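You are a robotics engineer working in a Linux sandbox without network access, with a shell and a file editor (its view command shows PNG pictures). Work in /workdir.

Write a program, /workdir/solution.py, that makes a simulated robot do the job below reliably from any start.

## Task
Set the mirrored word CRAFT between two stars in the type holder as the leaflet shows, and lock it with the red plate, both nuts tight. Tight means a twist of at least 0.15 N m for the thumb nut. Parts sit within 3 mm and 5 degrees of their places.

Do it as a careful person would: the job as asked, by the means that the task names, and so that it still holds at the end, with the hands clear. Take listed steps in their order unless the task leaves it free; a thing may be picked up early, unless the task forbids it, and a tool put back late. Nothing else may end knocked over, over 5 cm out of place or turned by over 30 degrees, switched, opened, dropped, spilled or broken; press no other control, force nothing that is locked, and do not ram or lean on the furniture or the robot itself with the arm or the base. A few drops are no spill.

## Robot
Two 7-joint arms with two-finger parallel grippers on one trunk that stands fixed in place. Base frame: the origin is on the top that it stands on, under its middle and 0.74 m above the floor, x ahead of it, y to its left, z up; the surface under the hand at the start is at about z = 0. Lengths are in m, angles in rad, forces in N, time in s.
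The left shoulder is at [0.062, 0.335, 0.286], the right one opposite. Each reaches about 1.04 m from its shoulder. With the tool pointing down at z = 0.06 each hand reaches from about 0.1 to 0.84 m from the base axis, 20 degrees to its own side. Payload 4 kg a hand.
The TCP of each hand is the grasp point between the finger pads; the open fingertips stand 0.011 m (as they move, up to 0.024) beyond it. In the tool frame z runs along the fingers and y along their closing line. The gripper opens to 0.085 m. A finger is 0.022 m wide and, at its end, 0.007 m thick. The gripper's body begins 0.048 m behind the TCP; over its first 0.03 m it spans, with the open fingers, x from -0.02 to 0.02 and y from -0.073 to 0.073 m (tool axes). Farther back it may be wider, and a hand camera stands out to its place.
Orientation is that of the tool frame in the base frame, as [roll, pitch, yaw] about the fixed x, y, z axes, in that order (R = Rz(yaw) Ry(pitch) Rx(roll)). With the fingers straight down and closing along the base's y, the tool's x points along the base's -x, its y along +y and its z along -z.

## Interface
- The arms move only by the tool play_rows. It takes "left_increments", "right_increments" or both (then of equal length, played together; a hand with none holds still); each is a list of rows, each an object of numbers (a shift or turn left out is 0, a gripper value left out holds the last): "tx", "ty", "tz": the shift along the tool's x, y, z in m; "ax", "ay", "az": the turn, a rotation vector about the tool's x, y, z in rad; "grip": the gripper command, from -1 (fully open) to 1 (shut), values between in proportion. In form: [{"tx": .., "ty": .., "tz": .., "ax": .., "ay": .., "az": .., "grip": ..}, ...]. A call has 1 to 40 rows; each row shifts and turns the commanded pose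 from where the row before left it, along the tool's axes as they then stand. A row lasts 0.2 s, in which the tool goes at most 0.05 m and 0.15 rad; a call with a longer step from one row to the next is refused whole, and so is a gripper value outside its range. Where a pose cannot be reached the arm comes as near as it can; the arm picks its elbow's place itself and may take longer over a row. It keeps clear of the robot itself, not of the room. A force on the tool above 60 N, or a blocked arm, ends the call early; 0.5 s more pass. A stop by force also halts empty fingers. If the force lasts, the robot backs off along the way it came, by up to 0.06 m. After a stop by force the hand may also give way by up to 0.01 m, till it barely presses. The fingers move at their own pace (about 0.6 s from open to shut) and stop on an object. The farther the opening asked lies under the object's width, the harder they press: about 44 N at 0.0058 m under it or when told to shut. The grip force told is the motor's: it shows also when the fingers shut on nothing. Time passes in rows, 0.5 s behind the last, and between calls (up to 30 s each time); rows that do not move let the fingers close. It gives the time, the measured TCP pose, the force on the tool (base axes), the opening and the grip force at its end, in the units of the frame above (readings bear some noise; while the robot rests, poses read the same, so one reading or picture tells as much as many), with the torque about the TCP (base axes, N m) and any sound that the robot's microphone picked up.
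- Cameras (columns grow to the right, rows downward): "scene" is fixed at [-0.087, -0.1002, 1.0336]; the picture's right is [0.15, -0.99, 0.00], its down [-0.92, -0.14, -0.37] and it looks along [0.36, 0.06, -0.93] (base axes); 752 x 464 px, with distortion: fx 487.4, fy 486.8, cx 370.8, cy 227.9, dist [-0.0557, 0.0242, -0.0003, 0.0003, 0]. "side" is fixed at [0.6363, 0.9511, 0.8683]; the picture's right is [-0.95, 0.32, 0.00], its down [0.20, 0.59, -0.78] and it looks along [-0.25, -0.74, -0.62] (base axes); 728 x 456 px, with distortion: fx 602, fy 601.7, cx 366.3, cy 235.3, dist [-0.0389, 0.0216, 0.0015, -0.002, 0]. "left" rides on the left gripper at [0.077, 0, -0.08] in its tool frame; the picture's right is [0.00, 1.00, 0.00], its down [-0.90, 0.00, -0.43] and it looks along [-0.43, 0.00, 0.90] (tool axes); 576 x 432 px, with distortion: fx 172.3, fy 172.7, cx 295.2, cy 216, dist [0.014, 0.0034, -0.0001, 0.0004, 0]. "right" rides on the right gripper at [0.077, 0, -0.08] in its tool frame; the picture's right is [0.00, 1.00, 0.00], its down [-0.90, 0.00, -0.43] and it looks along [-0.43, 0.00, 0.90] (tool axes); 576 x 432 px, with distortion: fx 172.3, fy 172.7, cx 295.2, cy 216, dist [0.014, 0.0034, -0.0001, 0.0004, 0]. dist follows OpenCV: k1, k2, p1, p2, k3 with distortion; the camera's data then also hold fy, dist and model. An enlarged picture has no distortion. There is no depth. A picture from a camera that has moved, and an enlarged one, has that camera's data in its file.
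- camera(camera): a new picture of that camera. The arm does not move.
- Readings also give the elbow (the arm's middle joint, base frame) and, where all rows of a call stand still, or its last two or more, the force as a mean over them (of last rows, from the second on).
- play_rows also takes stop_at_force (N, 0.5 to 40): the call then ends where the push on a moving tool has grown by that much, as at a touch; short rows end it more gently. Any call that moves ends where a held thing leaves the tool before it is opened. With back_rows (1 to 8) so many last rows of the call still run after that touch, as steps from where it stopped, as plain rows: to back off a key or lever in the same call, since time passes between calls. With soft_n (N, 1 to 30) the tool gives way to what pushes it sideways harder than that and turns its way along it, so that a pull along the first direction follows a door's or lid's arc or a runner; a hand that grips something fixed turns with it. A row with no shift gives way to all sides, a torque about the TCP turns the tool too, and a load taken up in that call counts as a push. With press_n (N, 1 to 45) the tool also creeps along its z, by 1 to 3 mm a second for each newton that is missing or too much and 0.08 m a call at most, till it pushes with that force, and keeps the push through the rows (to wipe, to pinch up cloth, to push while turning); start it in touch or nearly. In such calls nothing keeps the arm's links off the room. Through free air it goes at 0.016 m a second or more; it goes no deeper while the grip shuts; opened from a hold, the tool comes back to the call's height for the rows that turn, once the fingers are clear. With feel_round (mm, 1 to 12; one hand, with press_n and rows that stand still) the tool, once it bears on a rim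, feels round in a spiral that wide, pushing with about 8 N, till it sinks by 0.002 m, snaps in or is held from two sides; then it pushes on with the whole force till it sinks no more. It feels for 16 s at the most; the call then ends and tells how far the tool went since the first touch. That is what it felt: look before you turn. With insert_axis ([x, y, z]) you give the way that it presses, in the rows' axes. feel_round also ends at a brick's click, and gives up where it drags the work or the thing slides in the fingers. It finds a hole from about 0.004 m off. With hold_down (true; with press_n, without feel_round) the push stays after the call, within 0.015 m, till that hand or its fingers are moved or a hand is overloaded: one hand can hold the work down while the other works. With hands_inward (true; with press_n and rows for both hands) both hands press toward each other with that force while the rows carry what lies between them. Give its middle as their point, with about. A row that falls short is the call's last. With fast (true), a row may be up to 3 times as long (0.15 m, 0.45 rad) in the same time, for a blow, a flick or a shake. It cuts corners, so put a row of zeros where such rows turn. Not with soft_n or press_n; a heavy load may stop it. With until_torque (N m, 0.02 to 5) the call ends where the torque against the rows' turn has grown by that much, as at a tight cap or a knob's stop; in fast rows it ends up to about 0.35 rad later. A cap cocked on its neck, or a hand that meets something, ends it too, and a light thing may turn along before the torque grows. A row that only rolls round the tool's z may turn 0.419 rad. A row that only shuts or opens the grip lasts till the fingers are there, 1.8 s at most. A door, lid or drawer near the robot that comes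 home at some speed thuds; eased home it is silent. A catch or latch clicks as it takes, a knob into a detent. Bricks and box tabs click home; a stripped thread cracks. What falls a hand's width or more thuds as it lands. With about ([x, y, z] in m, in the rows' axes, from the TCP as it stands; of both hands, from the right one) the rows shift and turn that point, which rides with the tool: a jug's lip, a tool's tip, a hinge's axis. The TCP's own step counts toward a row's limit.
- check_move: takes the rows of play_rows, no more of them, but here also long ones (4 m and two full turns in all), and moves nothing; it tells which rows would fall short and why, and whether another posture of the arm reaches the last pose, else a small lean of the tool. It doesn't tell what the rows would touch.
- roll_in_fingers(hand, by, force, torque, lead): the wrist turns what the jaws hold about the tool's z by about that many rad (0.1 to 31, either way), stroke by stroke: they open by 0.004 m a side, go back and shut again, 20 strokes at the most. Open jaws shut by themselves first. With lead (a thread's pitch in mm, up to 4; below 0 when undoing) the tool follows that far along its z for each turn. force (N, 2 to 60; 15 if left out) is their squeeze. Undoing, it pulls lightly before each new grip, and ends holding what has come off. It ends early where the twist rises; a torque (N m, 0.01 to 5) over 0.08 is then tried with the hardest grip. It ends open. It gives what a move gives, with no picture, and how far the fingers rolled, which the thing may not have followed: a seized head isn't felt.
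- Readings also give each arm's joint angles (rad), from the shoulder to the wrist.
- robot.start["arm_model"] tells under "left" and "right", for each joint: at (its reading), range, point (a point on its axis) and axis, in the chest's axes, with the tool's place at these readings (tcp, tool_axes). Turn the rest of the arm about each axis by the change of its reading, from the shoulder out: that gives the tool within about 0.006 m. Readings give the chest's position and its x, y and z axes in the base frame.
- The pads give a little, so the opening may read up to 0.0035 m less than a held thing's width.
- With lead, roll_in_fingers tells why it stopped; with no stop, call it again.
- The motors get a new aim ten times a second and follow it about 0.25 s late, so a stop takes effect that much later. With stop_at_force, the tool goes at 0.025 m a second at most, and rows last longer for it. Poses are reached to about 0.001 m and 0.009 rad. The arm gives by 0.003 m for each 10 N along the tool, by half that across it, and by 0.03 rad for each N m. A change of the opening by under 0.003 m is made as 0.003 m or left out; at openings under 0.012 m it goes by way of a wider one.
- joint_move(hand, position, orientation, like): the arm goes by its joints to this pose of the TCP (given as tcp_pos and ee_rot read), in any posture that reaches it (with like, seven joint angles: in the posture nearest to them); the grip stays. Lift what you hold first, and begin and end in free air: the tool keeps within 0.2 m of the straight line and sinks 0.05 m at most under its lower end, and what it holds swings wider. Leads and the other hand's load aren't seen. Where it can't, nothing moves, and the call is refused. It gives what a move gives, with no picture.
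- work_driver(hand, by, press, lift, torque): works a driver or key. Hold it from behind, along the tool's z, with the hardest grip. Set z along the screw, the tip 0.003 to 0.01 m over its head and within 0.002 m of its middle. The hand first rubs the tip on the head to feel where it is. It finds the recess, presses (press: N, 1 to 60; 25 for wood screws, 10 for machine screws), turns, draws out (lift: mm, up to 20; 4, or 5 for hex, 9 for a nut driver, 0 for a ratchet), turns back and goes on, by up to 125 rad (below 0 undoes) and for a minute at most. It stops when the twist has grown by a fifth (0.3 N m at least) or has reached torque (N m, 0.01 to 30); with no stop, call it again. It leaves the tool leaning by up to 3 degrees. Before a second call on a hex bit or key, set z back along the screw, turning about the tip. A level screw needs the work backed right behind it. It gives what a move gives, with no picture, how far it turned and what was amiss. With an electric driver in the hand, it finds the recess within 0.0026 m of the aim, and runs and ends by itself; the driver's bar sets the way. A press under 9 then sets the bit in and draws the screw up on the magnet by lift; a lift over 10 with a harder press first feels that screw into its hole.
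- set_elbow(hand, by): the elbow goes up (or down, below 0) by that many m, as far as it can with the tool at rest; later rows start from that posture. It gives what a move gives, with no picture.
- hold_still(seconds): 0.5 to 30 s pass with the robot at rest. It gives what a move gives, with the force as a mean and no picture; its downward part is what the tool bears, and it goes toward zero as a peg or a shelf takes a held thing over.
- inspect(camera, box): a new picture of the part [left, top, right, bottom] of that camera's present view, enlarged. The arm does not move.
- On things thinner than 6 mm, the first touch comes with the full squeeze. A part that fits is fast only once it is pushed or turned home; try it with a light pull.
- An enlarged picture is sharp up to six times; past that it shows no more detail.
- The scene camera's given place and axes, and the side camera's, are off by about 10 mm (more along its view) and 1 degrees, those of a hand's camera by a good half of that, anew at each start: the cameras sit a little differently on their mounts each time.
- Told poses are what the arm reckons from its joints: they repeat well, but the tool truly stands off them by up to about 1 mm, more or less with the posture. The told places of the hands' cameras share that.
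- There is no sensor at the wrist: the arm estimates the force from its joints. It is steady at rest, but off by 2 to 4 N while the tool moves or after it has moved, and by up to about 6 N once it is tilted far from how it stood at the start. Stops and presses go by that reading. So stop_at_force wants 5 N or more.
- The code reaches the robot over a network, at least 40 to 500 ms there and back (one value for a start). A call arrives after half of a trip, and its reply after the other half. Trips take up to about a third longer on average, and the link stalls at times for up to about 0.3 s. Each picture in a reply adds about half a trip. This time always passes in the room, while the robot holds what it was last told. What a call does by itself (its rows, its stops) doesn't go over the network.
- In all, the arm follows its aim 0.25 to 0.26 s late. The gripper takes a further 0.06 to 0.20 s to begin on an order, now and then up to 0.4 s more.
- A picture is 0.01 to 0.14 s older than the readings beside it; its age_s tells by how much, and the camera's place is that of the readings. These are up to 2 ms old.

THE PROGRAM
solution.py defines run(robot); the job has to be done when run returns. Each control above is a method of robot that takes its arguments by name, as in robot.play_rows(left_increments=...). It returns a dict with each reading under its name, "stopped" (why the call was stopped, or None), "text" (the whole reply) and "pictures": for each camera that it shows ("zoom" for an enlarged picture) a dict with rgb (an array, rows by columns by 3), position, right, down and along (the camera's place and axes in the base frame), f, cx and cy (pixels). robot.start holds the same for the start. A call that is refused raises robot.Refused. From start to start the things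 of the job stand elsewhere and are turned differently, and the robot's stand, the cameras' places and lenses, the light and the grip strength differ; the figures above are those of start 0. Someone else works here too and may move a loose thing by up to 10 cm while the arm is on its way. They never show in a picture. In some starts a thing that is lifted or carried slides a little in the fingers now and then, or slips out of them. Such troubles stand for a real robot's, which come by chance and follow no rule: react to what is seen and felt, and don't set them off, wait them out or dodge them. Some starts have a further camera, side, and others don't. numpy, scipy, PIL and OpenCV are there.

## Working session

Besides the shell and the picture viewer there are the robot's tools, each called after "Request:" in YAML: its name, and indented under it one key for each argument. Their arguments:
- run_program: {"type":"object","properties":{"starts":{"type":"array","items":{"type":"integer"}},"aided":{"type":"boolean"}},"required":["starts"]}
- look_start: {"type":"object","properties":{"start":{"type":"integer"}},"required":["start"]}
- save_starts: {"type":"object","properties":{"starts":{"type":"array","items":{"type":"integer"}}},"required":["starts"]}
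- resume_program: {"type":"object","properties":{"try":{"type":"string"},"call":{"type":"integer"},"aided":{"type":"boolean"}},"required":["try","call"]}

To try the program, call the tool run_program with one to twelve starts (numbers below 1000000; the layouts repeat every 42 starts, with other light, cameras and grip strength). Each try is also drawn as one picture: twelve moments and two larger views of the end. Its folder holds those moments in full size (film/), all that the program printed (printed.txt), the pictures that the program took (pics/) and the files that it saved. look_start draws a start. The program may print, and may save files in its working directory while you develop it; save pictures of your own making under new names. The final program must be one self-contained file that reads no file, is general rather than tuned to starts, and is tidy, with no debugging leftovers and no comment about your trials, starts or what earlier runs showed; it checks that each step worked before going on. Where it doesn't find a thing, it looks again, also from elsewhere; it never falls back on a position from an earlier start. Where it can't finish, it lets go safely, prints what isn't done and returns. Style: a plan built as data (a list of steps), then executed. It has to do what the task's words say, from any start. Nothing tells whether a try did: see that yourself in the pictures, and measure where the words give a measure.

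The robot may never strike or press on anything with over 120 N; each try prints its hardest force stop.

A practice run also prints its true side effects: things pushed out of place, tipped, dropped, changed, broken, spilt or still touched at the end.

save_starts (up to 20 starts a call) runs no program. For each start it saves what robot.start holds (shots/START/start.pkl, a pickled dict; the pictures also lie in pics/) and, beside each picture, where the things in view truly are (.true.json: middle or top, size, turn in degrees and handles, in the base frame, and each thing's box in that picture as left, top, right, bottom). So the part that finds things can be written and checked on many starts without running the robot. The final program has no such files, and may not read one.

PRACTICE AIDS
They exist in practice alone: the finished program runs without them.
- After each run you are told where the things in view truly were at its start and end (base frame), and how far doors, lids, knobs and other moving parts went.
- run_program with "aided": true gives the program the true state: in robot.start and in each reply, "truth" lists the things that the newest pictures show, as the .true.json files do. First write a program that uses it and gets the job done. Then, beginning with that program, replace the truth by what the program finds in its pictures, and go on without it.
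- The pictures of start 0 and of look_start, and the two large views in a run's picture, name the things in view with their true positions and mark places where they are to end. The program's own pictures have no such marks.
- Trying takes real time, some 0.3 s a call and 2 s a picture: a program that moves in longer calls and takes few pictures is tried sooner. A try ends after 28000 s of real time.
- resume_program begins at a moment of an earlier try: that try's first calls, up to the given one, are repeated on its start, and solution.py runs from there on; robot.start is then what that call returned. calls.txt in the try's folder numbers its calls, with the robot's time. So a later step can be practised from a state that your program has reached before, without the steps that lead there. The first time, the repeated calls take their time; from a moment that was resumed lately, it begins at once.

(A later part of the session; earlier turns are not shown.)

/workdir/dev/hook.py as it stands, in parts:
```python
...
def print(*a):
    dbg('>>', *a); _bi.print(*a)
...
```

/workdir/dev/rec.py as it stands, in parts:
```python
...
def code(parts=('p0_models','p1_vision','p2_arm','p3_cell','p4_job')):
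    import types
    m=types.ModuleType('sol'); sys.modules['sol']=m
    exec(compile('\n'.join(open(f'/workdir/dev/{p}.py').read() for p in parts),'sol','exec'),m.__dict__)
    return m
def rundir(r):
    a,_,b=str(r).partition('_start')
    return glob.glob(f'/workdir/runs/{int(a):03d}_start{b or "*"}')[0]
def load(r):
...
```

```bash
cd /workdir/dev; cat rec.py | head -40; python3 - <<'E'
import pickle, numpy as np
np.set_printoptions(precision=3, suppress=True, linewidth=200)
start, log = pickle.load(open('/workdir/runs/040_start26/log.pkl','rb'))
for i in range(815, 834):
    if i>=len(log): break
    n,k,c = log[i]
    if isinstance(c, dict):
        print(i+1, n, c.get('right_tcp_pos'), c.get('right_elbow'), c.get('right_joint angles'), c.get('right_wrist_force'), c.get('stopped'))
        if n=='check_move': print('   ', c['text'][:300])
        if c.get('stopped'): print(c['text'])
E
sed -n 934,960p ../runs/040_start26/dbg.txt | cut -c1-250
```

```text
import pickle, glob, cv2, json, numpy as np, os, sys
np.set_printoptions(precision=2, suppress=True, linewidth=200)
def code(parts=('p0_models','p1_vision','p2_arm','p3_cell','p4_job')):
    import types
    m=types.ModuleType('sol'); sys.modules['sol']=m
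    exec(compile('\n'.join(open(f'/workdir/dev/{p}.py').read() for p in parts),'sol','exec'),m.__dict__)
    return m
def rundir(r):
    a,_,b=str(r).partition('_start')
    return glob.glob(f'/workdir/runs/{int(a):03d}_start{b or "*"}')[0]
def load(r):
    d=rundir(r)
    st,log=pickle.load(open(d+'/log.pkl','rb'))
    files=sorted((f for f in glob.glob(d+'/pics/*.png') if not os.path.basename(f).startswith('000_')),key=lambda f:int(os.path.basename(f).split('_')[0]))
    out=[]; rd=dict(st); k=0
    for n,kw,rep in log:
        if not isinstance(rep,dict): continue
        if n not in('camera','inspect','check_move'): rd=dict(rd); rd.update(rep)
        for name,p in rep['pictures'].items():
            p=dict(p); p['file']=files[k]; k+=1
            out.append(dict(method=n,cam=kw['camera'],kw=kw,pic=p,readings=rd,truth=rep.get('truth')))
    return st,out
def rgb(e):
    p=e['pic']
    if 'rgb' not in p: p['rgb']=cv2.imread(p['file'])[...,::-1]
    return p
def view(m,e,corr=np.eye(4)):
    v=m.View(rgb(e),corr)
    return v.without(s.at(v.told@m.inverse(m.CAMERA)) for s in m.gripper_solids(e['readings'][e['cam']+'_grip_width']))
def P(m,p): return '(%.1f %.1f %.1f|%.1f)' % (*(p[:3, 3] * 1000), np.degrees(m.heading(p)))
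def draw(m,v,edges,pose,marks=None,k=2):
    im=cv2.resize(np.ascontiguousarray(v.rgb[...,::-1]*(0.5+0.5*v.clear[...,None])).astype(np.uint8),None,fx=k,fy=k,interpolation=cv2.INTER_CUBIC)
    f=lambda p:tuple(int(x) for x in np.round(((p+0.5)*k-0.5)*16))
    a=v.pixels(m.carry(pose,edges[:,:3]-edges[:,3:6])); b=v.pixels(m.carry(pose,edges[:,:3]+edges[:,3:6]))
    facing=((v.pose[:3,3]-m.carry(pose,edges[:,:3]))*(edges[:,6:9]@pose[:3,:3].T)).sum(1)*edges[:,12]>=0
    for p,q in zip(a[facing],b[facing]): cv2.line(im,f(np.clip(p,-999,2999)),f(np.clip(q,-999,2999)),(0,255,0),1,cv2.LINE_AA,4)
    if marks is not None:
        for p in marks.pixels: cv2.circle(im,f(p),24,(0,0,255),-1,cv2.LINE_AA,4)
    return im
def fits(m,r,call,last=None):
816 roll_in_fingers [0.4578, -0.0228, 0.0525] [0.3629, -0.2432, 0.564] [0.298, 0.857, -0.606, 1.618, 0.604, 0.864, -0.492] [-1.4, -0.1, 0.0] the twist at the wrist rose to the torque asked for
time: 1142.7
left_tcp_pos: [0.2829, 0.6122, 0.1987]
left_ee_rot: [-3.142, 0.002, 0.897]
left_wrist_force: [1.1, 3.1, 0.9]
left_mean force: [1.07, 3.13, 0.94]
left_wrist_torque: [-0.46, -0.2, 0.06]
left_grip_width: 0.0559
left_finger_force: 0.0
left_joint angles: [-0.513, 0.265, 0.487, 1.958, -0.15, 0.955, 0.176]
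left_elbow: [0.1558, 0.391, 0.691]
right_tcp_pos: [0.4578, -0.0228, 0.0525]
right_ee_rot: [3.14, 0.002, 0.653]
right_wrist_force: [-1.4, -0.1, 0.0]
right_mean force: [-1.41, 0.18, -0.07]
right_wrist_torque: [0.13, -0.15, -0.11]
right_grip_width: 0.0365
right_finger_force: 0.0
right_joint angles: [0.298, 0.857, -0.606, 1.618, 0.604, 0.864, -0.492]
right_elbow: [0.3629, -0.2432, 0.564]
chest position: [-0.0, 0.0001, 0.2859]
chest axes: [[1.0, 0.0, 0.0], [0.0, 1.0, 0.0], [0.0, 0.0, 1.0]]
fingers rolled: 1.85
strokes: 3
stopped: the twist at the wrist rose to the torque asked for
817 play_rows [0.458, -0.0229, 0.054] [0.444, -0.323, 0.458] [0.044, 1.164, -1.236, 1.613, 1.157, 1.246, 0.48] [0.4, 2.3, 0.9] None
818 play_rows [0.4575, -0.0227, 0.0533] [0.444, -0.3221, 0.4582] [0.045, 1.164, -1.234, 1.613, 1.155, 1.244, 0.48] [-0.2, 1.1, -0.4] None
819 play_rows [0.4575, -0.023, 0.0532] [0.4261, -0.307, 0.493] [0.087, 1.07, -1.082, 1.611, 1.031, 1.129, -0.452] [-1.4, -0.3, 2.0] None
820 play_rows [0.4579, -0.0228, 0.0538] [0.4261, -0.307, 0.493] [0.087, 1.068, -1.082, 1.609, 1.03, 1.129, -0.45] [-0.9, -0.5, 1.6] None
821 play_rows [0.4578, -0.0232, 0.0737] [0.4192, -0.3101, 0.505] [0.08, 1.037, -1.101, 1.597, 0.995, 1.159, -0.429] [0.1, -1.0, -0.1] None
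822 play_rows [0.4578, -0.0233, 0.0737] [0.4192, -0.3101, 0.505] [0.08, 1.037, -1.101, 1.597, 0.995, 1.159, -0.428] [0.0, -1.1, -0.1] None
823 play_rows [0.458, -0.0231, 0.0622] [0.422, -0.3068, 0.4999] [0.087, 1.052, -1.084, 1.602, 1.009, 1.138, -0.436] [-0.7, -1.0, 1.7] stopped in row 8 (right hand): the force on the tool changed by as much as was asked; the commanded pose now lies on the row's line, as far along as the tool got
time: 1155.6
left_tcp_pos: [0.2829, 0.6123, 0.1987]
left_ee_rot: [-3.142, 0.002, 0.897]
left_wrist_force: [1.0, 3.0, 0.8]
left_wrist_torque: [-0.46, -0.21, 0.05]
left_grip_width: 0.0559
left_finger_force: 0.0
left_joint angles: [-0.513, 0.265, 0.487, 1.958, -0.15, 0.955, 0.176]
left_elbow: [0.1558, 0.391, 0.691]
right_tcp_pos: [0.458, -0.0231, 0.0622]
right_ee_rot: [3.141, 0.001, 0.995]
right_wrist_force: [-0.7, -1.0, 1.7]
right_wrist_torque: [0.22, -0.06, 0.04]
right_grip_width: 0.0118
right_finger_force: 0.0
right_joint angles: [0.087, 1.052, -1.084, 1.602, 1.009, 1.138, -0.436]
right_elbow: [0.422, -0.3068, 0.4999]
right joints allow a turn about the tool's z of: [4.189, -3.665]
chest position: [-0.0, 0.0001, 0.2859]
chest axes: [[1.0, 0.0, 0.0], [0.0, 1.0, 0.0], [0.0, 0.0, 1.0]]
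stopped in row 8 (right hand): the force on the tool changed by as much as was asked; the commanded pose now lies on the row's line, as far along as the tool got
824 play_rows [0.4577, -0.023, 0.102] [0.4079, -0.313, 0.522] [0.075, 0.99, -1.121, 1.574, 0.942, 1.199, -0.394] [-1.1, -0.8, -1.5] None
825 check_move None None None None None
    every row is in reach
826 play_rows [0.4779, -0.2951, 0.3033] [0.22, -0.477, 0.6459] [-0.696, 0.557, -1.276, 1.529, 0.539, 1.445, -0.48] [0.0, 0.0, 1.7] stopped in row 9 (right hand): the arm was blocked; the commanded pose is now the measured one
time: 1159.5
left_tcp_pos: [0.2829, 0.6121, 0.1987]
left_ee_rot: [-3.142, 0.002, 0.897]
left_wrist_force: [0.1, 2.7, 0.1]
left_wrist_torque: [-0.3, -0.3, 0.13]
left_grip_width: 0.0562
left_finger_force: 0.1
left_joint angles: [-0.513, 0.265, 0.487, 1.958, -0.15, 0.955, 0.176]
left_elbow: [0.1558, 0.391, 0.691]
right_tcp_pos: [0.4779, -0.2951, 0.3033]
right_ee_rot: [-3.141, -0.01, 0.121]
right_wrist_force: [0.0, 0.0, 1.7]
right_wrist_torque: [0.05, -0.05, 0.06]
right_grip_width: 0.0118
right_finger_force: 0.2
right_joint angles: [-0.696, 0.557, -1.276, 1.529, 0.539, 1.445, -0.48]
right_elbow: [0.22, -0.477, 0.6459]
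right joints allow a turn about the tool's z of: [2.967, -4.014]
the right upper arm leant on something, up to 25 N
chest position: [-0.0, 0.0001, 0.2859]
chest axes: [[1.0, -0.0001, 0.0], [0.0001, 1.0, -0.0001], [0.0, 0.0001, 1.0]]
stops so far: 1
stopped in row 9 (right hand): the arm was blocked; the commanded pose is now the measured one
827 check_move None None None None None
    every row is in reach
828 play_rows [0.476, -0.292, 0.3004] [0.221, -0.4771, 0.6459] [-0.695, 0.559, -1.286, 1.543, 0.548, 1.436, -0.447] [-1.3, 1.3, 1.5] stopped in row 2 (right hand): the arm was blocked (upper arm on something outside); the commanded pose is now the measured one
time: 1160.8
left_tcp_pos: [0.283, 0.612, 0.1987]
left_ee_rot: [-3.142, 0.002, 0.897]
left_wrist_force: [-0.3, 2.5, -0.3]
left_wrist_torque: [-0.34, -0.4, 0.16]
left_grip_width: 0.0562
left_finger_force: 0.1
left_joint angles: [-0.513, 0.265, 0.487, 1.958, -0.15, 0.955, 0.176]
left_elbow: [0.1558, 0.391, 0.691]
right_tcp_pos: [0.476, -0.292, 0.3004]
right_ee_rot: [3.138, -0.012, 0.173]
right_wrist_force: [-1.3, 1.3, 1.5]
right_wrist_torque: [-0.1, -0.32, -0.1]
right_grip_width: 0.0118
right_finger_force: 0.1
right_joint angles: [-0.695, 0.559, -1.286, 1.543, 0.548, 1.436, -0.447]
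right_elbow: [0.221, -0.4771, 0.6459]
right joints allow a turn about the tool's z of: [2.967, -4.014]
the right upper arm leant on something, up to 50 N
chest position: [-0.0, 0.0001, 0.2859]
chest axes: [[1.0, -0.0001, 0.0001], [0.0001, 1.0, -0.0001], [-0.0001, 0.0001, 1.0]]
hardest press of base, trunk or arm so far: 45 N
stops so far: 2
stopped in row 2 (right hand): the arm was blocked (upper arm on something outside); the commanded pose is now the measured one
829 check_move None None None None None
    every row is in reach
830 play_rows [0.4216, -0.2363, 0.2194] [0.205, -0.4141, 0.6721] [-0.475, 0.421, -0.993, 1.845, 0.398, 1.089, -1.473] [0.0, -1.0, 1.6] None
831 camera None None None None None
832 check_move None None None None None
    every row is in reach
833 play_rows [0.4698, -0.3298, 0.3318] [0.191, -0.476, 0.6579] [-0.789, 0.499, -1.265, 1.478, 0.48, 1.506, -0.461] [0.0, 0.0, 0.6] None
[830 196 1163.3] travel right (422.4 -236.8 220.0|-45.8) err [-0.86 0.22 0.60|1.6 2.0 6.0] j [-0.47  0.42 -0.99  1.84  0.4   1.09 -1.47] 
[831 197 1163.3] find_leaflet 0.24 (602.4 -340.7 0.0|-171.7) 
[831 197 1163.3] spots small thing 2 
[831 197 1163.3] spots nut 0 
[831 197 1163.3] scan KNOWN leaflet(608.3 -355.8 0.0|-171.7) plate(559.4 -33.6 20.0|-5.9) plate rest(290.8 -134.8 0.0|179.9) *(615.9 -39.5 12.0|174.2) A(561.8 -34.2 12.0|174.2) F(581.4 -36.2 12.0|174.3) C(521.1 -30.0 12.0|173.8) K(710.6 -17.3 0.0|177
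[831 197 1163.3] >> Done: find the parts
[833 197 1166.9] travel right (470.0 -330.0 330.0|-0.0) err [-0.20 -0.20 -1.80|-3.6 3.0 -7.0] j [-0.79  0.5  -1.26  1.48  0.48  1.51 -0.46] 
[833 197 1166.9] >> Done: take the hands away
```

View /workdir/runs/040_start26/film.png

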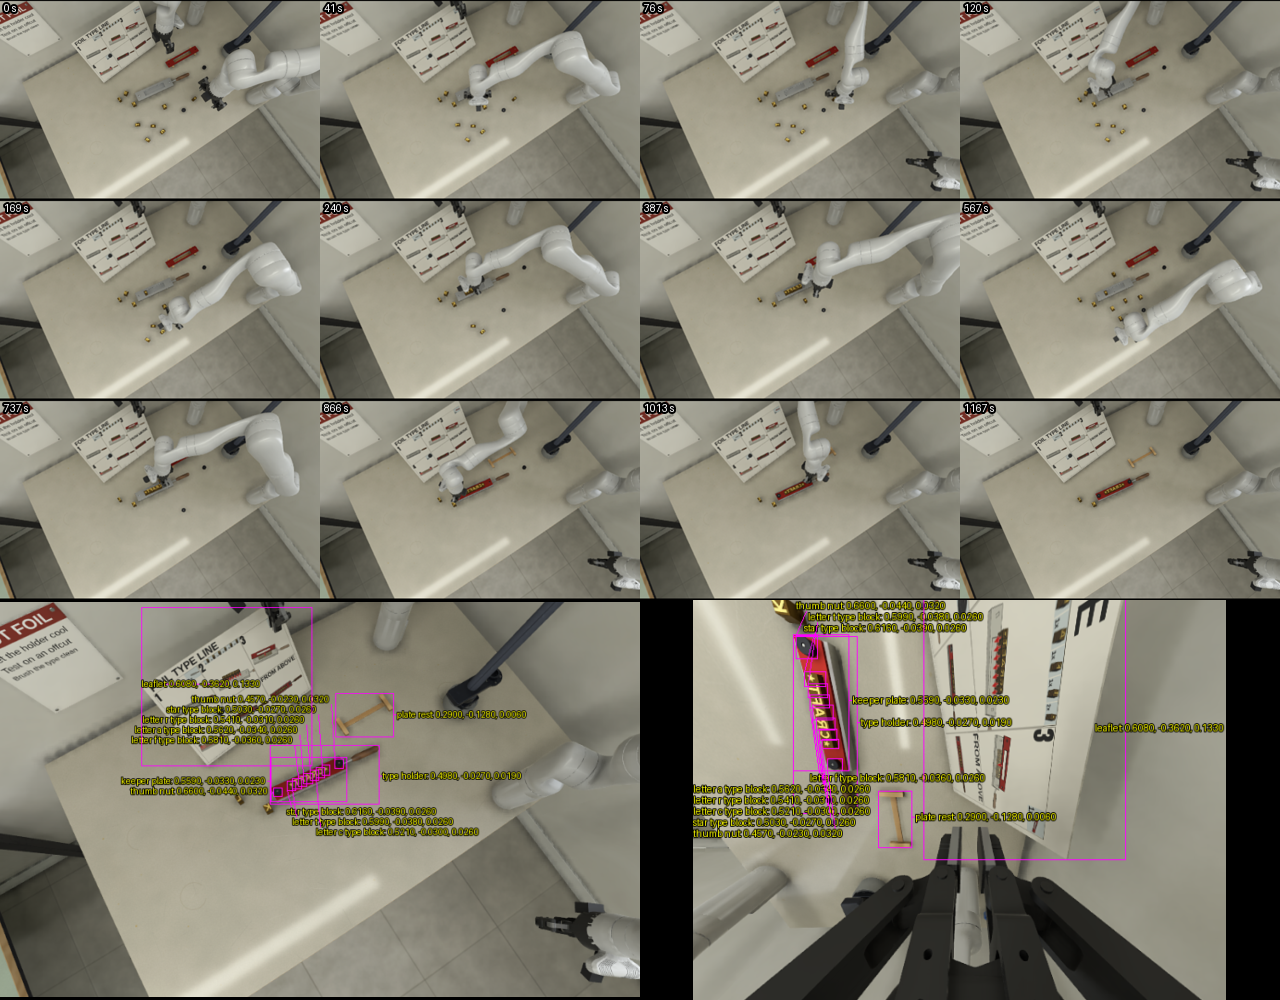

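```bash
cd /workdir/dev; cat > t30.py <<'E'
import rec, pickle, glob, numpy as np, sys
m=rec.code()
from scipy.spatial.transform import Rotation as R
def swivel(side, c):
    sh=np.array([0.06,0.33*(1 if side=='left' else -1),0.286])
    rot=R.from_euler('xyz',c[side+'_ee_rot']).as_matrix()
    w=np.array(c[side+'_tcp_pos'])-m.WRIST_TO_TCP*rot[:,2]
    e=np.array(c[side+'_elbow'])
    a=(w-sh)/np.linalg.norm(w-sh)
    up=np.array([0,0,1.])-a*a[2]; up/=np.linalg.norm(up)
    lf=np.cross(up,a)
    return np.arctan2((e-sh)@lf,(e-sh)@up), (e-sh)@lf
if __name__=='__main__':
  for d in sorted(glob.glob('/workdir/runs/0[34]*_start*')):
    try: st,log=pickle.load(open(d+'/log.pkl','rb'))
    except Exception: continue
    out=[]
    for side in('left','right'):
        s=np.array([swivel(side,c) for n,k,c in log if isinstance(c,dict) and side+'_elbow' in c])
        if len(s): out.append('%s %5.2f..%5.2f (%.3f %.3f)'%(side,s[:,0].min(),s[:,0].max(),s[:,1].min(),s[:,1].max()))
    lean=[l for n,k,c in log if isinstance(c,dict) for l in c['text'].splitlines() if 'leant' in l or 'brush' in l or 'touch' in l and 'arm' in l]
    print(d.split('/')[-1],*out,lean[:3])
E
python3 t30.py; grep -h -o -E "^the (left|right) [a-z ]+(on something|something)[^\"]*" -r ../runs/0[234]*/calls.txt | sort | uniq -c | head
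```

```text
030_start0 left -0.37.. 0.31 (-0.088 0.057) right -0.41.. 0.35 (-0.105 0.088) []
031_start0 left -1.08.. 0.37 (-0.168 0.103) right -0.36.. 0.72 (-0.104 0.205) []
032_start0 left -0.98.. 0.69 (-0.179 0.151) right -1.28.. 0.95 (-0.201 0.193) []
032_start1 left -0.65.. 0.71 (-0.125 0.201) right -1.43.. 0.78 (-0.284 0.136) []
034_start0 left -1.03.. 0.10 (-0.209 0.028) right -0.13.. 0.94 (-0.037 0.240) []
035_start0 left -1.12.. 0.34 (-0.175 0.095) right -0.29.. 0.59 (-0.070 0.162) []
036_start0 left -0.33..-0.33 (-0.094 -0.094) right -0.07.. 0.73 (-0.021 0.190) []
037_start0 left -0.58.. 0.41 (-0.155 0.113) right -0.65.. 0.86 (-0.173 0.172) []
038_start16 left -1.01.. 0.79 (-0.189 0.173) right -0.70.. 0.66 (-0.137 0.148) []
040_start2 left -0.90.. 0.96 (-0.179 0.166) right -0.62.. 0.24 (-0.152 0.055) []
040_start20 left -0.66.. 0.21 (-0.095 0.057) right -1.60.. 0.83 (-0.312 0.136) []
040_start25 left -0.96.. 0.83 (-0.191 0.196) right -0.90..-0.08 (-0.212 -0.023) []
040_start26 left -0.51.. 0.54 (-0.099 0.118) right -1.08.. 0.78 (-0.229 0.149) ['the right upper arm leant on something, up to 25 N', 'the right upper arm leant on something, up to 50 N', 'the right upper arm leant on something, up to 6 N']
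040_start27 left -0.27.. 0.61 (-0.042 0.135) right -0.71.. 0.03 (-0.174 0.008) []
040_start28 left -0.88.. 0.82 (-0.144 0.107) right -1.01.. 0.75 (-0.205 0.178) []
040_start30 left -0.82.. 0.94 (-0.202 0.222) right -0.88.. 0.66 (-0.199 0.159) []
040_start31 left -0.84.. 0.28 (-0.154 0.082) right -0.87.. 1.03 (-0.170 0.150) []
040_start32 left -0.99.. 0.79 (-0.213 0.180) right -1.04.. 1.04 (-0.227 0.228) []
040_start33 left -0.68.. 0.78 (-0.174 0.194) right -0.84.. 0.60 (-0.194 0.155) []
```

```bash
cd /workdir/dev; cat > t31.py <<'E'
from t30 import *
d=sys.argv[1]; side=sys.argv[2]; lo,hi=int(sys.argv[3]),int(sys.argv[4])
st,log=pickle.load(open(rec.rundir(d)+'/log.pkl','rb'))
prev=None
for i,(n,k,c) in enumerate(log):
    if not(isinstance(c,dict) and side+'_elbow' in c) or not lo<=i<=hi: continue
    s=swivel(side,c)[0]
    if prev is None or abs(s-prev)>0.06:
        print(i+1,n,len(k.get(side+'_increments',[])),'sw %.2f'%s,np.array(c[side+'_tcp_pos']),'yaw %.2f'%c[side+'_ee_rot'][2],np.array(c[side+'_joint angles']), np.array(c[side+'_elbow']))
    prev=s
E
python3 t31.py 40_start26 right 0 900; echo; python3 t31.py 40_start20 right 0 900 | head -60
```

```text
1 play_rows 0 sw -0.29 [ 0.44 -0.15  0.25] yaw -3.14 [-0.01  0.38 -0.64  1.66  0.24  1.18  2.46] [ 0.21 -0.34  0.68]
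8 play_rows 26 sw -0.03 [ 0.47 -0.33  0.33] yaw -0.00 [-0.01  0.24 -0.01  1.5   0.    1.4  -0.  ] [ 0.16 -0.34  0.69]
47 play_rows 11 sw -0.23 [0.36 0.11 0.2 ] yaw 0.97 [ 0.79  0.64 -0.33  1.34  0.21  1.2  -0.16] [ 0.24 -0.16  0.62]
50 play_rows 13 sw 0.03 [0.37 0.19 0.08] yaw -0.53 [ 1.07  0.92  0.07  1.15 -0.07  1.09 -1.52] [ 0.23 -0.04  0.54]
53 play_rows 13 sw -0.23 [0.34 0.08 0.08] yaw 0.97 [ 0.77  0.72 -0.32  1.64  0.28  0.82 -0.24] [ 0.26 -0.14  0.6 ]
59 play_rows 13 sw -0.59 [0.44 0.15 0.08] yaw 2.47 [ 0.61  1.02 -0.67  1.13  0.61  1.18  1.21] [ 0.35 -0.13  0.51]
62 play_rows 33 sw 0.05 [ 0.44 -0.17  0.32] yaw -1.60 [ 0.56  0.25  0.22  1.54 -0.05  1.36 -1.94] [ 0.15 -0.28  0.69]
74 play_rows 11 sw -0.21 [ 0.51 -0.02  0.14] yaw -0.11 [ 0.45  0.73 -0.27  1.37  0.2   1.07 -0.85] [ 0.32 -0.21  0.6 ]
79 play_rows 12 sw 0.00 [ 0.44 -0.17  0.32] yaw -1.60 [ 0.46  0.25  0.08  1.53 -0.02  1.37 -1.98] [ 0.16 -0.29  0.69]
83 play_rows 12 sw -0.21 [ 0.52 -0.03  0.14] yaw -0.10 [ 0.43  0.73 -0.27  1.38  0.2   1.06 -0.83] [ 0.32 -0.22  0.6 ]
105 play_rows 9 sw -0.11 [ 0.47 -0.33  0.33] yaw -0.00 [-0.2   0.26 -0.26  1.49  0.06  1.4  -0.07] [ 0.16 -0.36  0.69]
206 play_rows 18 sw -0.63 [ 0.72 -0.11  0.09] yaw 2.23 [ 0.19  1.23 -0.61  0.56  0.58  1.45  1.73] [ 0.45 -0.26  0.43]
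214 play_rows 19 sw -0.14 [ 0.52 -0.03  0.14] yaw -0.10 [ 0.49  0.72 -0.17  1.38  0.13  1.05 -0.78] [ 0.31 -0.21  0.6 ]
234 play_rows 9 sw -0.07 [ 0.47 -0.33  0.33] yaw 0.00 [-0.12  0.25 -0.15  1.5   0.04  1.4  -0.04] [ 0.16 -0.35  0.69]
630 play_rows 13 sw -0.15 [0.48 0.17 0.08] yaw 0.00 [ 0.82  1.02 -0.13  0.94  0.12  1.18 -0.93] [ 0.31 -0.07  0.51]
652 play_rows 11 sw -0.43 [ 0.57 -0.08  0.14] yaw 1.74 [ 0.19  0.82 -0.55  1.29  0.43  1.15  0.97] [ 0.36 -0.28  0.57]
662 play_rows 9 sw 0.74 [ 0.66 -0.04  0.06] yaw -0.89 [ 0.72  1.18  0.85  0.88 -0.79  1.34 -0.98] [ 0.36 -0.08  0.44]
664 play_rows 9 sw -0.91 [ 0.66 -0.04  0.06] yaw 1.73 [ 0.16  1.25 -0.95  0.84  0.91  1.37  0.91] [ 0.45 -0.27  0.42]
666 play_rows 9 sw 0.77 [ 0.66 -0.04  0.06] yaw -0.90 [ 0.73  1.18  0.88  0.89 -0.82  1.35 -0.97] [ 0.36 -0.07  0.44]
668 play_rows 9 sw -0.91 [ 0.66 -0.05  0.06] yaw 1.74 [ 0.16  1.25 -0.94  0.83  0.9   1.37  0.92] [ 0.45 -0.27  0.42]
670 play_rows 9 sw 0.77 [ 0.66 -0.04  0.06] yaw -0.90 [ 0.74  1.18  0.88  0.89 -0.82  1.35 -0.97] [ 0.35 -0.07  0.44]
672 play_rows 9 sw -0.90 [ 0.66 -0.05  0.06] yaw 1.73 [ 0.16  1.24 -0.94  0.84  0.9   1.37  0.91] [ 0.45 -0.27  0.43]
674 play_rows 9 sw 0.78 [ 0.66 -0.04  0.06] yaw -0.90 [ 0.73  1.18  0.88  0.89 -0.82  1.35 -0.98] [ 0.36 -0.07  0.44]
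676 play_rows 9 sw -0.91 [ 0.66 -0.05  0.06] yaw 1.73 [ 0.16  1.24 -0.94  0.84  0.9   1.36  0.9 ] [ 0.45 -0.27  0.43]
678 play_rows 9 sw 0.77 [ 0.66 -0.04  0.06] yaw -0.89 [ 0.73  1.19  0.88  0.88 -0.82  1.35 -0.97] [ 0.36 -0.07  0.44]
680 play_rows 9 sw -0.90 [ 0.66 -0.05  0.06] yaw 1.73 [ 0.16  1.25 -0.94  0.84  0.9   1.36  0.91] [ 0.45 -0.27  0.42]
682 play_rows 9 sw 0.77 [ 0.66 -0.04  0.06] yaw -0.90 [ 0.73  1.19  0.87  0.88 -0.81  1.35 -0.98] [ 0.36 -0.07  0.44]
684 play_rows 9 sw -0.91 [ 0.66 -0.05  0.06] yaw 1.73 [ 0.16  1.25 -0.95  0.84  0.91  1.36  0.9 ] [ 0.45 -0.27  0.42]
686 play_rows 9 sw 0.77 [ 0.66 -0.04  0.06] yaw -0.90 [ 0.73  1.18  0.87  0.89 -0.82  1.34 -0.97] [ 0.35 -0.07  0.44]
688 play_rows 9 sw -0.91 [ 0.66 -0.05  0.06] yaw 1.73 [ 0.16  1.25 -0.94  0.84  0.91  1.37  0.9 ] [ 0.45 -0.27  0.42]
690 play_rows 9 sw 0.78 [ 0.66 -0.04  0.06] yaw -0.90 [ 0.74  1.19  0.89  0.89 -0.83  1.35 -0.97] [ 0.36 -0.07  0.44]
692 play_rows 9 sw -0.91 [ 0.66 -0.05  0.06] yaw 1.74 [ 0.16  1.25 -0.94  0.83  0.89  1.37  0.92] [ 0.45 -0.27  0.42]
694 play_rows 9 sw 0.78 [ 0.66 -0.04  0.05] yaw -0.89 [ 0.74  1.19  0.88  0.89 -0.82  1.35 -0.97] [ 0.36 -0.07  0.44]
696 play_rows 9 sw -0.90 [ 0.66 -0.04  0.06] yaw 1.73 [ 0.16  1.24 -0.94  0.84  0.89  1.36  0.91] [ 0.45 -0.27  0.43]
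698 play_rows 9 sw 0.78 [ 0.66 -0.04  0.05] yaw -0.90 [ 0.74  1.19  0.89  0.89 -0.82  1.34 -0.97] [ 0.36 -0.07  0.44]
700 play_rows 9 sw -0.91 [ 0.66 -0.05  0.06] yaw 1.73 [ 0.16  1.25 -0.94  0.84  0.9   1.36  0.91] [ 0.45 -0.27  0.42]
702 play_rows 9 sw 0.78 [ 0.66 -0.04  0.05] yaw -0.89 [ 0.74  1.19  0.88  0.9  -0.83  1.34 -0.96] [ 0.36 -0.07  0.44]
704 play_rows 9 sw -0.90 [ 0.66 -0.04  0.05] yaw 1.73 [ 0.16  1.25 -0.94  0.84  0.9   1.36  0.9 ] [ 0.45 -0.27  0.42]
706 play_rows 9 sw 0.78 [ 0.66 -0.04  0.05] yaw -0.90 [ 0.74  1.19  0.88  0.89 -0.83  1.35 -0.97] [ 0.36 -0.07  0.44]
708 play_rows 9 sw -0.90 [ 0.66 -0.05  0.05] yaw 1.73 [ 0.16  1.25 -0.93  0.84  0.9   1.36  0.91] [ 0.45 -0.27  0.42]
710 play_rows 9 sw 0.78 [ 0.66 -0.04  0.05] yaw -0.90 [ 0.74  1.19  0.88  0.89 -0.82  1.35 -0.98] [ 0.36 -0.07  0.44]
712 play_rows 9 sw -0.91 [ 0.66 -0.05  0.05] yaw 1.73 [ 0.16  1.25 -0.93  0.84  0.89  1.36  0.91] [ 0.45 -0.27  0.42]
714 play_rows 9 sw 0.78 [ 0.66 -0.04  0.05] yaw -0.90 [ 0.74  1.19  0.89  0.89 -0.83  1.35 -0.97] [ 0.36 -0.07  0.44]
716 play_rows 9 sw -0.90 [ 0.66 -0.05  0.05] yaw 1.74 [ 0.16  1.25 -0.93  0.84  0.89  1.36  0.92] [ 0.45 -0.27  0.42]
717 roll_in_fingers 0 sw -0.58 [ 0.66 -0.04  0.05] yaw 0.33 [ 0.25  1.16 -0.59  0.85  0.58  1.25 -0.38] [ 0.44 -0.24  0.46]
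718 play_rows 5 sw -0.95 [ 0.66 -0.04  0.05] yaw 1.73 [ 0.15  1.26 -0.99  0.84  0.95  1.38  0.89] [ 0.46 -0.28  0.42]
720 play_rows 11 sw -0.82 [ 0.66 -0.04  0.05] yaw 0.74 [ 0.18  1.23 -0.85  0.84  0.81  1.33 -0.05] [ 0.45 -0.27  0.43]
728 play_rows 11 sw -0.22 [0.21 0.01 0.08] yaw -0.52 [ 0.87  0.55 -0.39  2.08  0.38  0.58 -2.05] [ 0.2  -0.17  0.65]
737 play_rows 25 sw -1.02 [ 0.59 -0.06  0.14] yaw 2.50 [ 0.04  1.1  -1.16  1.12  0.96  1.45  1.49] [ 0.43 -0.33  0.48]
743 play_rows 8 sw -0.92 [ 0.46 -0.02  0.08] yaw 2.50 [ 0.08  1.04 -1.12  1.6   1.01  1.18  1.06] [ 0.42 -0.31  0.5 ]
757 play_rows 3 sw -0.82 [ 0.46 -0.02  0.11] yaw 2.00 [ 0.09  0.94 -1.06  1.56  0.87  1.17  0.66] [ 0.4  -0.31  0.54]
761 play_rows 9 sw 0.60 [ 0.46 -0.02  0.06] yaw -0.63 [ 1.14  0.88  0.83  1.65 -0.76  0.97 -0.67] [ 0.2  -0.04  0.55]
763 play_rows 9 sw -0.81 [ 0.46 -0.02  0.06] yaw 1.99 [ 0.12  1.01 -1.    1.61  0.95  1.06  0.59] [ 0.41 -0.3   0.52]
765 play_rows 9 sw 0.59 [ 0.46 -0.02  0.06] yaw -0.63 [ 1.15  0.88  0.83  1.66 -0.76  0.96 -0.66] [ 0.2  -0.04  0.55]
767 play_rows 9 sw -0.82 [ 0.46 -0.02  0.06] yaw 2.00 [ 0.11  1.01 -1.    1.61  0.95  1.07  0.61] [ 0.41 -0.3   0.51]
769 play_rows 9 sw 0.60 [ 0.46 -0.02  0.06] yaw -0.63 [ 1.15  0.88  0.84  1.66 -0.78  0.96 -0.65] [ 0.2  -0.04  0.55]
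771 play_rows 9 sw -0.82 [ 0.46 -0.02  0.06] yaw 1.99 [ 0.11  1.01 -1.    1.61  0.95  1.07  0.6 ] [ 0.41 -0.3   0.51]
773 play_rows 9 sw 0.60 [ 0.46 -0.02  0.06] yaw -0.63 [ 1.15  0.88  0.84  1.66 -0.77  0.96 -0.66] [ 0.2  -0.03  0.55]
775 play_rows 9 sw -0.82 [ 0.46 -0.02  0.06] yaw 2.00 [ 0.11  1.01 -1.    1.61  0.95  1.07  0.61] [ 0.41 -0.3   0.51]
777 play_rows 9 sw 0.60 [ 0.46 -0.02  0.06] yaw -0.63 [ 1.15  0.88  0.84  1.66 -0.77  0.96 -0.66] [ 0.2  -0.03  0.55]
779 play_rows 9 sw -0.82 [ 0.46 -0.02  0.06] yaw 1.99 [ 0.12  1.01 -1.    1.61  0.95  1.07  0.6 ] [ 0.41 -0.3   0.51]
781 play_rows 9 sw 0.60 [ 0.46 -0.02  0.06] yaw -0.63 [ 1.14  0.88  0.83  1.66 -0.77  0.96 -0.65] [ 0.2  -0.04  0.55]
783 play_rows 9 sw -0.81 [ 0.46 -0.02  0.06] yaw 2.00 [ 0.12  1.01 -0.99  1.61  0.95  1.06  0.6 ] [ 0.41 -0.3   0.51]
785 play_rows 9 sw 0.60 [ 0.46 -0.02  0.06] yaw -0.63 [ 1.14  0.88  0.83  1.66 -0.78  0.96 -0.65] [ 0.2  -0.03  0.55]
787 play_rows 9 sw -0.81 [ 0.46 -0.02  0.06] yaw 1.99 [ 0.12  1.01 -0.99  1.61  0.95  1.07  0.6 ] [ 0.41 -0.3   0.51]
789 play_rows 9 sw 0.60 [ 0.46 -0.02  0.06] yaw -0.63 [ 1.14  0.89  0.83  1.66 -0.78  0.97 -0.65] [ 0.2  -0.03  0.55]
791 play_rows 9 sw -0.82 [ 0.46 -0.02  0.06] yaw 1.99 [ 0.12  1.01 -0.99  1.61  0.95  1.06  0.6 ] [ 0.41 -0.3   0.51]
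793 play_rows 9 sw 0.60 [ 0.46 -0.02  0.06] yaw -0.63 [ 1.15  0.89  0.84  1.66 -0.78  0.96 -0.65] [ 0.2  -0.03  0.55]
795 play_rows 9 sw -0.82 [ 0.46 -0.02  0.05] yaw 2.00 [ 0.11  1.01 -0.99  1.61  0.95  1.06  0.61] [ 0.41 -0.3   0.51]
797 play_rows 9 sw 0.61 [ 0.46 -0.02  0.05] yaw -0.63 [ 1.15  0.89  0.84  1.66 -0.79  0.97 -0.65] [ 0.2  -0.03  0.55]
799 play_rows 9 sw -0.81 [ 0.46 -0.02  0.05] yaw 2.00 [ 0.12  1.01 -0.99  1.61  0.95  1.06  0.61] [ 0.41 -0.3   0.51]
801 play_rows 9 sw 0.61 [ 0.46 -0.02  0.05] yaw -0.63 [ 1.15  0.89  0.84  1.66 -0.79  0.96 -0.64] [ 0.2  -0.03  0.55]
803 play_rows 9 sw -0.81 [ 0.46 -0.02  0.05] yaw 2.00 [ 0.12  1.01 -0.99  1.61  0.95  1.06  0.61] [ 0.41 -0.3   0.51]
805 play_rows 9 sw 0.61 [ 0.46 -0.02  0.05] yaw -0.63 [ 1.15  0.89  0.84  1.66 -0.79  0.96 -0.65] [ 0.2  -0.03  0.55]
807 play_rows 9 sw -0.81 [ 0.46 -0.02  0.05] yaw 2.00 [ 0.12  1.01 -0.99  1.61  0.95  1.06  0.6 ] [ 0.41 -0.3   0.51]
809 play_rows 9 sw 0.60 [ 0.46 -0.02  0.05] yaw -0.63 [ 1.14  0.89  0.83  1.66 -0.78  0.96 -0.65] [ 0.2  -0.03  0.55]
811 play_rows 9 sw -0.81 [ 0.46 -0.02  0.05] yaw 1.99 [ 0.12  1.01 -0.98  1.61  0.95  1.06  0.6 ] [ 0.41 -0.29  0.51]
813 play_rows 9 sw 0.61 [ 0.46 -0.02  0.05] yaw -0.64 [ 1.15  0.89  0.84  1.66 -0.79  0.96 -0.65] [ 0.2  -0.03  0.55]
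815 play_rows 9 sw -0.81 [ 0.46 -0.02  0.05] yaw 2.00 [ 0.12  1.01 -0.98  1.61  0.95  1.05  0.6 ] [ 0.41 -0.3   0.51]
816 roll_in_fingers 0 sw -0.47 [ 0.46 -0.02  0.05] yaw 0.65 [ 0.3   0.86 -0.61  1.62  0.6   0.86 -0.49] [ 0.36 -0.24  0.56]
817 play_rows 5 sw -1.08 [ 0.46 -0.02  0.05] yaw 2.00 [ 0.04  1.16 -1.24  1.61  1.16  1.25  0.48] [ 0.44 -0.32  0.46]
819 play_rows 11 sw -0.91 [ 0.46 -0.02  0.05] yaw 0.99 [ 0.09  1.07 -1.08  1.61  1.03  1.13 -0.45] [ 0.43 -0.31  0.49]
826 play_rows 9 sw -0.69 [ 0.48 -0.3   0.3 ] yaw 0.12 [-0.7   0.56 -1.28  1.53  0.54  1.45 -0.48] [ 0.22 -0.48  0.65]
830 play_rows 8 sw -0.43 [ 0.42 -0.24  0.22] yaw -0.81 [-0.47  0.42 -0.99  1.84  0.4   1.09 -1.47] [ 0.2  -0.41  0.67]
833 play_rows 7 sw -0.64 [ 0.47 -0.33  0.33] yaw 0.01 [-0.79  0.5  -1.26  1.48  0.48  1.51 -0.46] [ 0.19 -0.48  0.66]

1 play_rows 0 sw -0.02 [0.38 0.02 0.29] yaw -3.14 [ 0.84  0.4   0.01  1.42 -0.01  1.32  2.32] [ 0.17 -0.21  0.67]
8 play_rows 33 sw 0.42 [ 0.28 -0.61  0.2 ] yaw -0.90 [-0.05  0.39  1.14  1.98 -0.42  1.03  0.48] [ 0.23 -0.35  0.67]
44 play_rows 19 sw 0.34 [0.41 0.09 0.2 ] yaw 0.88 [ 1.17  0.69  0.55  1.29 -0.36  1.26  0.26] [ 0.17 -0.08  0.61]
47 play_rows 12 sw 0.66 [0.43 0.19 0.08] yaw -0.62 [ 1.25  1.08  0.79  1.   -0.7   1.31 -1.2 ] [0.19 0.02 0.48]
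50 play_rows 12 sw 0.29 [0.39 0.07 0.08] yaw 0.88 [ 1.15  0.76  0.45  1.59 -0.41  0.88  0.34] [ 0.18 -0.07  0.59]
56 play_rows 12 sw 0.05 [0.49 0.13 0.08] yaw 2.38 [ 0.85  0.96  0.1   1.05 -0.09  1.14  1.63] [ 0.29 -0.07  0.53]
59 play_rows 32 sw 0.59 [ 0.44 -0.17  0.32] yaw -1.60 [ 1.26  0.45  1.31  1.55 -0.43  1.48 -1.53] [ 0.13 -0.15  0.66]
63 play_rows 12 sw 0.36 [ 0.29 -0.61  0.2 ] yaw -0.90 [-0.12  0.36  1.02  1.96 -0.36  1.01  0.41] [ 0.21 -0.36  0.68]
70 play_rows 15 sw 0.83 [ 0.58 -0.1   0.32] yaw -1.60 [ 0.83  0.79  1.11  0.91 -0.7   1.76 -1.63] [ 0.27 -0.11  0.58]
73 play_rows 15 sw 0.36 [ 0.28 -0.61  0.2 ] yaw -0.90 [-0.13  0.36  1.02  1.97 -0.37  1.01  0.43] [ 0.21 -0.36  0.68]
82 play_rows 16 sw 0.17 [ 0.3  -0.    0.32] yaw 0.00 [ 1.39  0.26  0.59  1.56 -0.14  1.37 -0.78] [ 0.09 -0.22  0.69]
85 play_rows 16 sw 0.35 [ 0.28 -0.61  0.2 ] yaw -0.90 [-0.13  0.36  1.02  1.97 -0.36  1.01  0.42] [ 0.21 -0.36  0.68]
93 play_rows 19 sw 0.12 [ 0.42 -0.02  0.32] yaw 1.40 [ 0.9   0.4   0.31  1.32 -0.12  1.44  0.8 ] [ 0.17 -0.2   0.67]
96 play_rows 19 sw 0.36 [ 0.28 -0.61  0.2 ] yaw -0.90 [-0.12  0.37  1.03  1.96 -0.36  1.02  0.42] [ 0.21 -0.36  0.68]
104 play_rows 8 sw 0.24 [ 0.47 -0.36  0.32] yaw 0.00 [ 0.49  0.29  0.76  1.55 -0.2   1.38  0.29] [ 0.17 -0.28  0.69]
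108 play_rows 9 sw 0.12 [ 0.35 -0.06  0.2 ] yaw 0.80 [ 1.05  0.34  0.38  1.84 -0.15  0.99  0.2 ] [ 0.13 -0.21  0.68]
114 play_rows 5 sw 0.30 [0.29 0.13 0.12] yaw 0.24 [ 1.4   0.69  0.51  1.55 -0.38  0.99 -0.54] [ 0.11 -0.06  0.61]
117 play_rows 9 sw 0.10 [0.21 0.07 0.12] yaw 1.30 [ 1.38  0.5   0.23  1.86 -0.15  0.8   0.23] [ 0.1  -0.13  0.65]
120 play_rows 4 sw 0.01 [ 0.17 -0.05  0.12] yaw 1.79 [ 1.24  0.28  0.09  2.24 -0.04  0.62  0.67] [ 0.1  -0.22  0.69]
123 play_rows 4 sw -0.14 [ 0.28 -0.16  0.12] yaw 2.29 [ 0.32  0.28 -0.42  2.29  0.19  0.61  1.41] [ 0.17 -0.3   0.69]
126 play_rows 12 sw -0.04 [ 0.32 -0.16  0.13] yaw 0.85 [ 0.55  0.3  -0.06  2.21  0.03  0.63  0.23] [ 0.17 -0.27  0.69]
135 play_rows 5 sw 0.03 [0.3  0.05 0.13] yaw 0.24 [ 1.06  0.55  0.09  1.76 -0.07  0.84 -0.7 ] [ 0.17 -0.14  0.65]
138 play_rows 9 sw -0.11 [ 0.21 -0.    0.12] yaw 1.29 [ 0.96  0.4  -0.21  2.06  0.13  0.7   0.04] [ 0.16 -0.2   0.67]
141 play_rows 9 sw -0.17 [ 0.22 -0.11  0.12] yaw 2.34 [ 0.52  0.28 -0.52  2.3   0.24  0.61  1.11] [ 0.16 -0.28  0.69]
144 play_rows 30 sw 0.08 [ 0.21 -0.1   0.12] yaw -1.30 [ 1.27  0.25  0.34  2.31 -0.14  0.61 -2.12] [ 0.1  -0.23  0.69]
147 play_rows 13 sw -0.01 [ 0.3  -0.2   0.12] yaw 0.30 [ 0.53  0.24  0.04  2.31 -0.02  0.59 -0.17] [ 0.15 -0.28  0.69]
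154 play_rows 17 sw 0.09 [ 0.31 -0.05  0.2 ] yaw -1.29 [ 1.11  0.29  0.34  1.9  -0.11  0.97 -2.02] [ 0.12 -0.22  0.69]
157 play_rows 17 sw -0.08 [ 0.51 -0.2   0.12] yaw 0.80 [ 0.21  0.59 -0.11  1.68  0.08  0.88  0.45] [ 0.29 -0.29  0.63]
160 play_rows 5 sw -0.00 [ 0.42 -0.04  0.13] yaw 0.25 [ 0.69  0.57  0.04  1.72 -0.02  0.86 -0.4 ] [ 0.24 -0.19  0.64]
163 play_rows 4 sw -0.07 [ 0.3  -0.07  0.13] yaw 0.74 [ 0.72  0.38 -0.12  2.08  0.07  0.69 -0.14] [ 0.18 -0.23  0.68]
166 play_rows 13 sw -0.22 [ 0.34 -0.2   0.13] yaw 2.35 [-0.01  0.35 -0.55  2.2   0.3   0.66  1.6 ] [ 0.2  -0.34  0.68]
169 play_rows 30 sw 0.10 [ 0.34 -0.19  0.13] yaw -1.30 [ 0.75  0.3   0.35  2.22 -0.17  0.64 -1.57] [ 0.16 -0.25  0.69]
172 play_rows 13 sw -0.02 [ 0.42 -0.29  0.13] yaw 0.31 [ 0.11  0.4  -0.01  2.04  0.01  0.71  0.19] [ 0.22 -0.32  0.67]
178 play_rows 6 sw -0.20 [0.31 0.05 0.2 ] yaw 1.29 [ 0.74  0.47 -0.35  1.64  0.18  1.06  0.15] [ 0.2  -0.21  0.66]
181 play_rows 5 sw -0.13 [ 0.49 -0.06  0.2 ] yaw 0.80 [ 0.46  0.57 -0.18  1.44  0.11  1.14  0.14] [ 0.26 -0.24  0.64]
187 play_rows 5 sw -0.04 [0.41 0.08 0.12] yaw 0.24 [ 0.86  0.72 -0.01  1.41  0.02  1.01 -0.63] [ 0.25 -0.12  0.6 ]
190 play_rows 4 sw -0.11 [0.29 0.05 0.12] yaw 0.74 [ 0.92  0.54 -0.16  1.78  0.12  0.82 -0.39] [ 0.2  -0.16  0.65]
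196 play_rows 12 sw -0.01 [ 0.27 -0.13  0.13] yaw -0.20 [ 0.79  0.27  0.03  2.25 -0.02  0.62 -0.94] [ 0.14 -0.25  0.69]
202 play_rows 4 sw -0.12 [ 0.36 -0.08  0.13] yaw 0.80 [ 0.55  0.46 -0.2   1.94  0.14  0.76 -0.02] [ 0.22 -0.24  0.66]
209 play_rows 5 sw -0.05 [0.39 0.05 0.13] yaw 0.24 [ 0.83  0.64 -0.04  1.58  0.03  0.93 -0.64] [ 0.23 -0.15  0.62]
212 play_rows 5 sw -0.11 [0.27 0.02 0.13] yaw 0.74 [ 0.9   0.47 -0.19  1.92  0.12  0.77 -0.41] [ 0.18 -0.19  0.66]
218 play_rows 16 sw 0.02 [ 0.27 -0.12  0.12] yaw -0.75 [ 0.89  0.27  0.12  2.26 -0.07  0.62 -1.46] [ 0.14 -0.25  0.69]
221 play_rows 9 sw -0.06 [ 0.39 -0.2   0.12] yaw 0.31 [ 0.31  0.38 -0.09  2.07  0.05  0.69 -0.13] [ 0.21 -0.29  0.68]
224 play_rows 4 sw -0.12 [ 0.34 -0.11  0.12] yaw 0.80 [ 0.49  0.4  -0.24  2.06  0.15  0.7  -0.03] [ 0.2  -0.26  0.67]
228 play_rows 14 sw 0.10 [ 0.28 -0.61  0.2 ] yaw -0.90 [-0.6   0.26  0.39  1.96 -0.13  0.95  0.15] [ 0.15 -0.4   0.69]
235 play_rows 12 sw 0.03 [ 0.44 -0.17  0.32] yaw -1.60 [ 0.52  0.25  0.15  1.53 -0.03  1.37 -1.96] [ 0.16 -0.28  0.69]
238 play_rows 24 sw -0.20 [ 0.2  -0.05  0.12] yaw 1.35 [ 0.71  0.36 -0.49  2.18  0.27  0.66 -0.04] [ 0.17 -0.24  0.68]
241 play_rows 4 sw -0.34 [0.17 0.07 0.13] yaw 1.85 [ 0.9   0.57 -0.59  1.85  0.41  0.84  0.16] [ 0.2  -0.16  0.64]
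244 play_rows 9 sw -0.55 [0.08 0.13 0.13] yaw 2.89 [ 1.    0.73 -0.83  1.71  0.63  0.99  0.83] [ 0.21 -0.1   0.6 ]
247 play_rows 17 sw -0.16 [ 0.35 -0.06  0.2 ] yaw 0.80 [ 0.48  0.35 -0.36  1.83  0.14  0.98 -0.1 ] [ 0.19 -0.27  0.68]
250 play_rows 17 sw -0.00 [ 0.31 -0.05  0.2 ] yaw -1.30 [ 0.89  0.28  0.06  1.9  -0.02  0.96 -2.13] [ 0.14 -0.24  0.69]
253 play_rows 17 sw -0.24 [ 0.52 -0.2   0.12] yaw 0.80 [ 0.04  0.62 -0.36  1.67  0.27  0.9   0.3 ] [ 0.3  -0.33  0.63]
256 play_rows 5 sw -0.15 [ 0.43 -0.05  0.12] yaw 0.24 [ 0.51  0.58 -0.23  1.71  0.17  0.86 -0.56] [ 0.26 -0.22  0.64]
262 play_rows 13 sw -0.39 [ 0.34 -0.2   0.12] yaw 2.34 [-0.25  0.45 -0.87  2.19  0.53  0.72  1.36] [ 0.23 -0.38  0.67]
265 play_rows 25 sw -0.04 [ 0.3  -0.22  0.12] yaw -0.75 [ 0.36  0.23 -0.07  2.33  0.02  0.59 -1.2 ] [ 0.15 -0.3   0.69]
268 play_rows 9 sw -0.14 [ 0.43 -0.29  0.12] yaw 0.30 [-0.11  0.42 -0.28  2.03  0.17  0.71  0.03] [ 0.23 -0.35  0.67]
274 play_rows 7 sw -0.34 [0.31 0.05 0.2 ] yaw 1.30 [ 0.59  0.52 -0.6   1.64  0.33  1.09  0.01] [ 0.23 -0.22  0.65]
283 play_rows 5 sw -0.19 [0.41 0.08 0.12] yaw 0.25 [ 0.72  0.73 -0.24  1.41  0.2   1.02 -0.76] [ 0.27 -0.15  0.6 ]
292 play_rows 12 sw -0.08 [ 0.27 -0.13  0.13] yaw -0.19 [ 0.58  0.28 -0.21  2.25  0.1   0.62 -1.06] [ 0.16 -0.27  0.69]
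295 play_rows 4 sw -0.15 [ 0.41 -0.17  0.13] yaw 0.30 [ 0.22  0.46 -0.29  1.95  0.18  0.76 -0.31] [ 0.24 -0.29  0.66]Traceback (most recent call last):
  File "/workdir/dev/t31.py", line 9, in <module>
    print(i+1,n,len(k.get(side+'_increments',[])),'sw %.2f'%s,np.array(c[side+'_tcp_pos']),'yaw %.2f'%c[side+'_ee_rot'][2],np.array(c[side+'_joint angles']), np.array(c[side+'_elbow']))
    ~~~~~^^^^^^^^^^^^^^^^^^^^^^^^^^^^^^^^^^^^^^^^^^^^^^^^^^^^^^^^^^^^^^^^^^^^^^^^^^^^^^^^^^^^^^^^^^^^^^^^^^^^^^^^^^^^^^^^^^^^^^^^^^^^^^^^^^^^^^^^^^^^^^^^^^^^^^^^^^^^^^^^^^^^^^^^^^^^^^^^
BrokenPipeError: [Errno 32] Broken pipe
```

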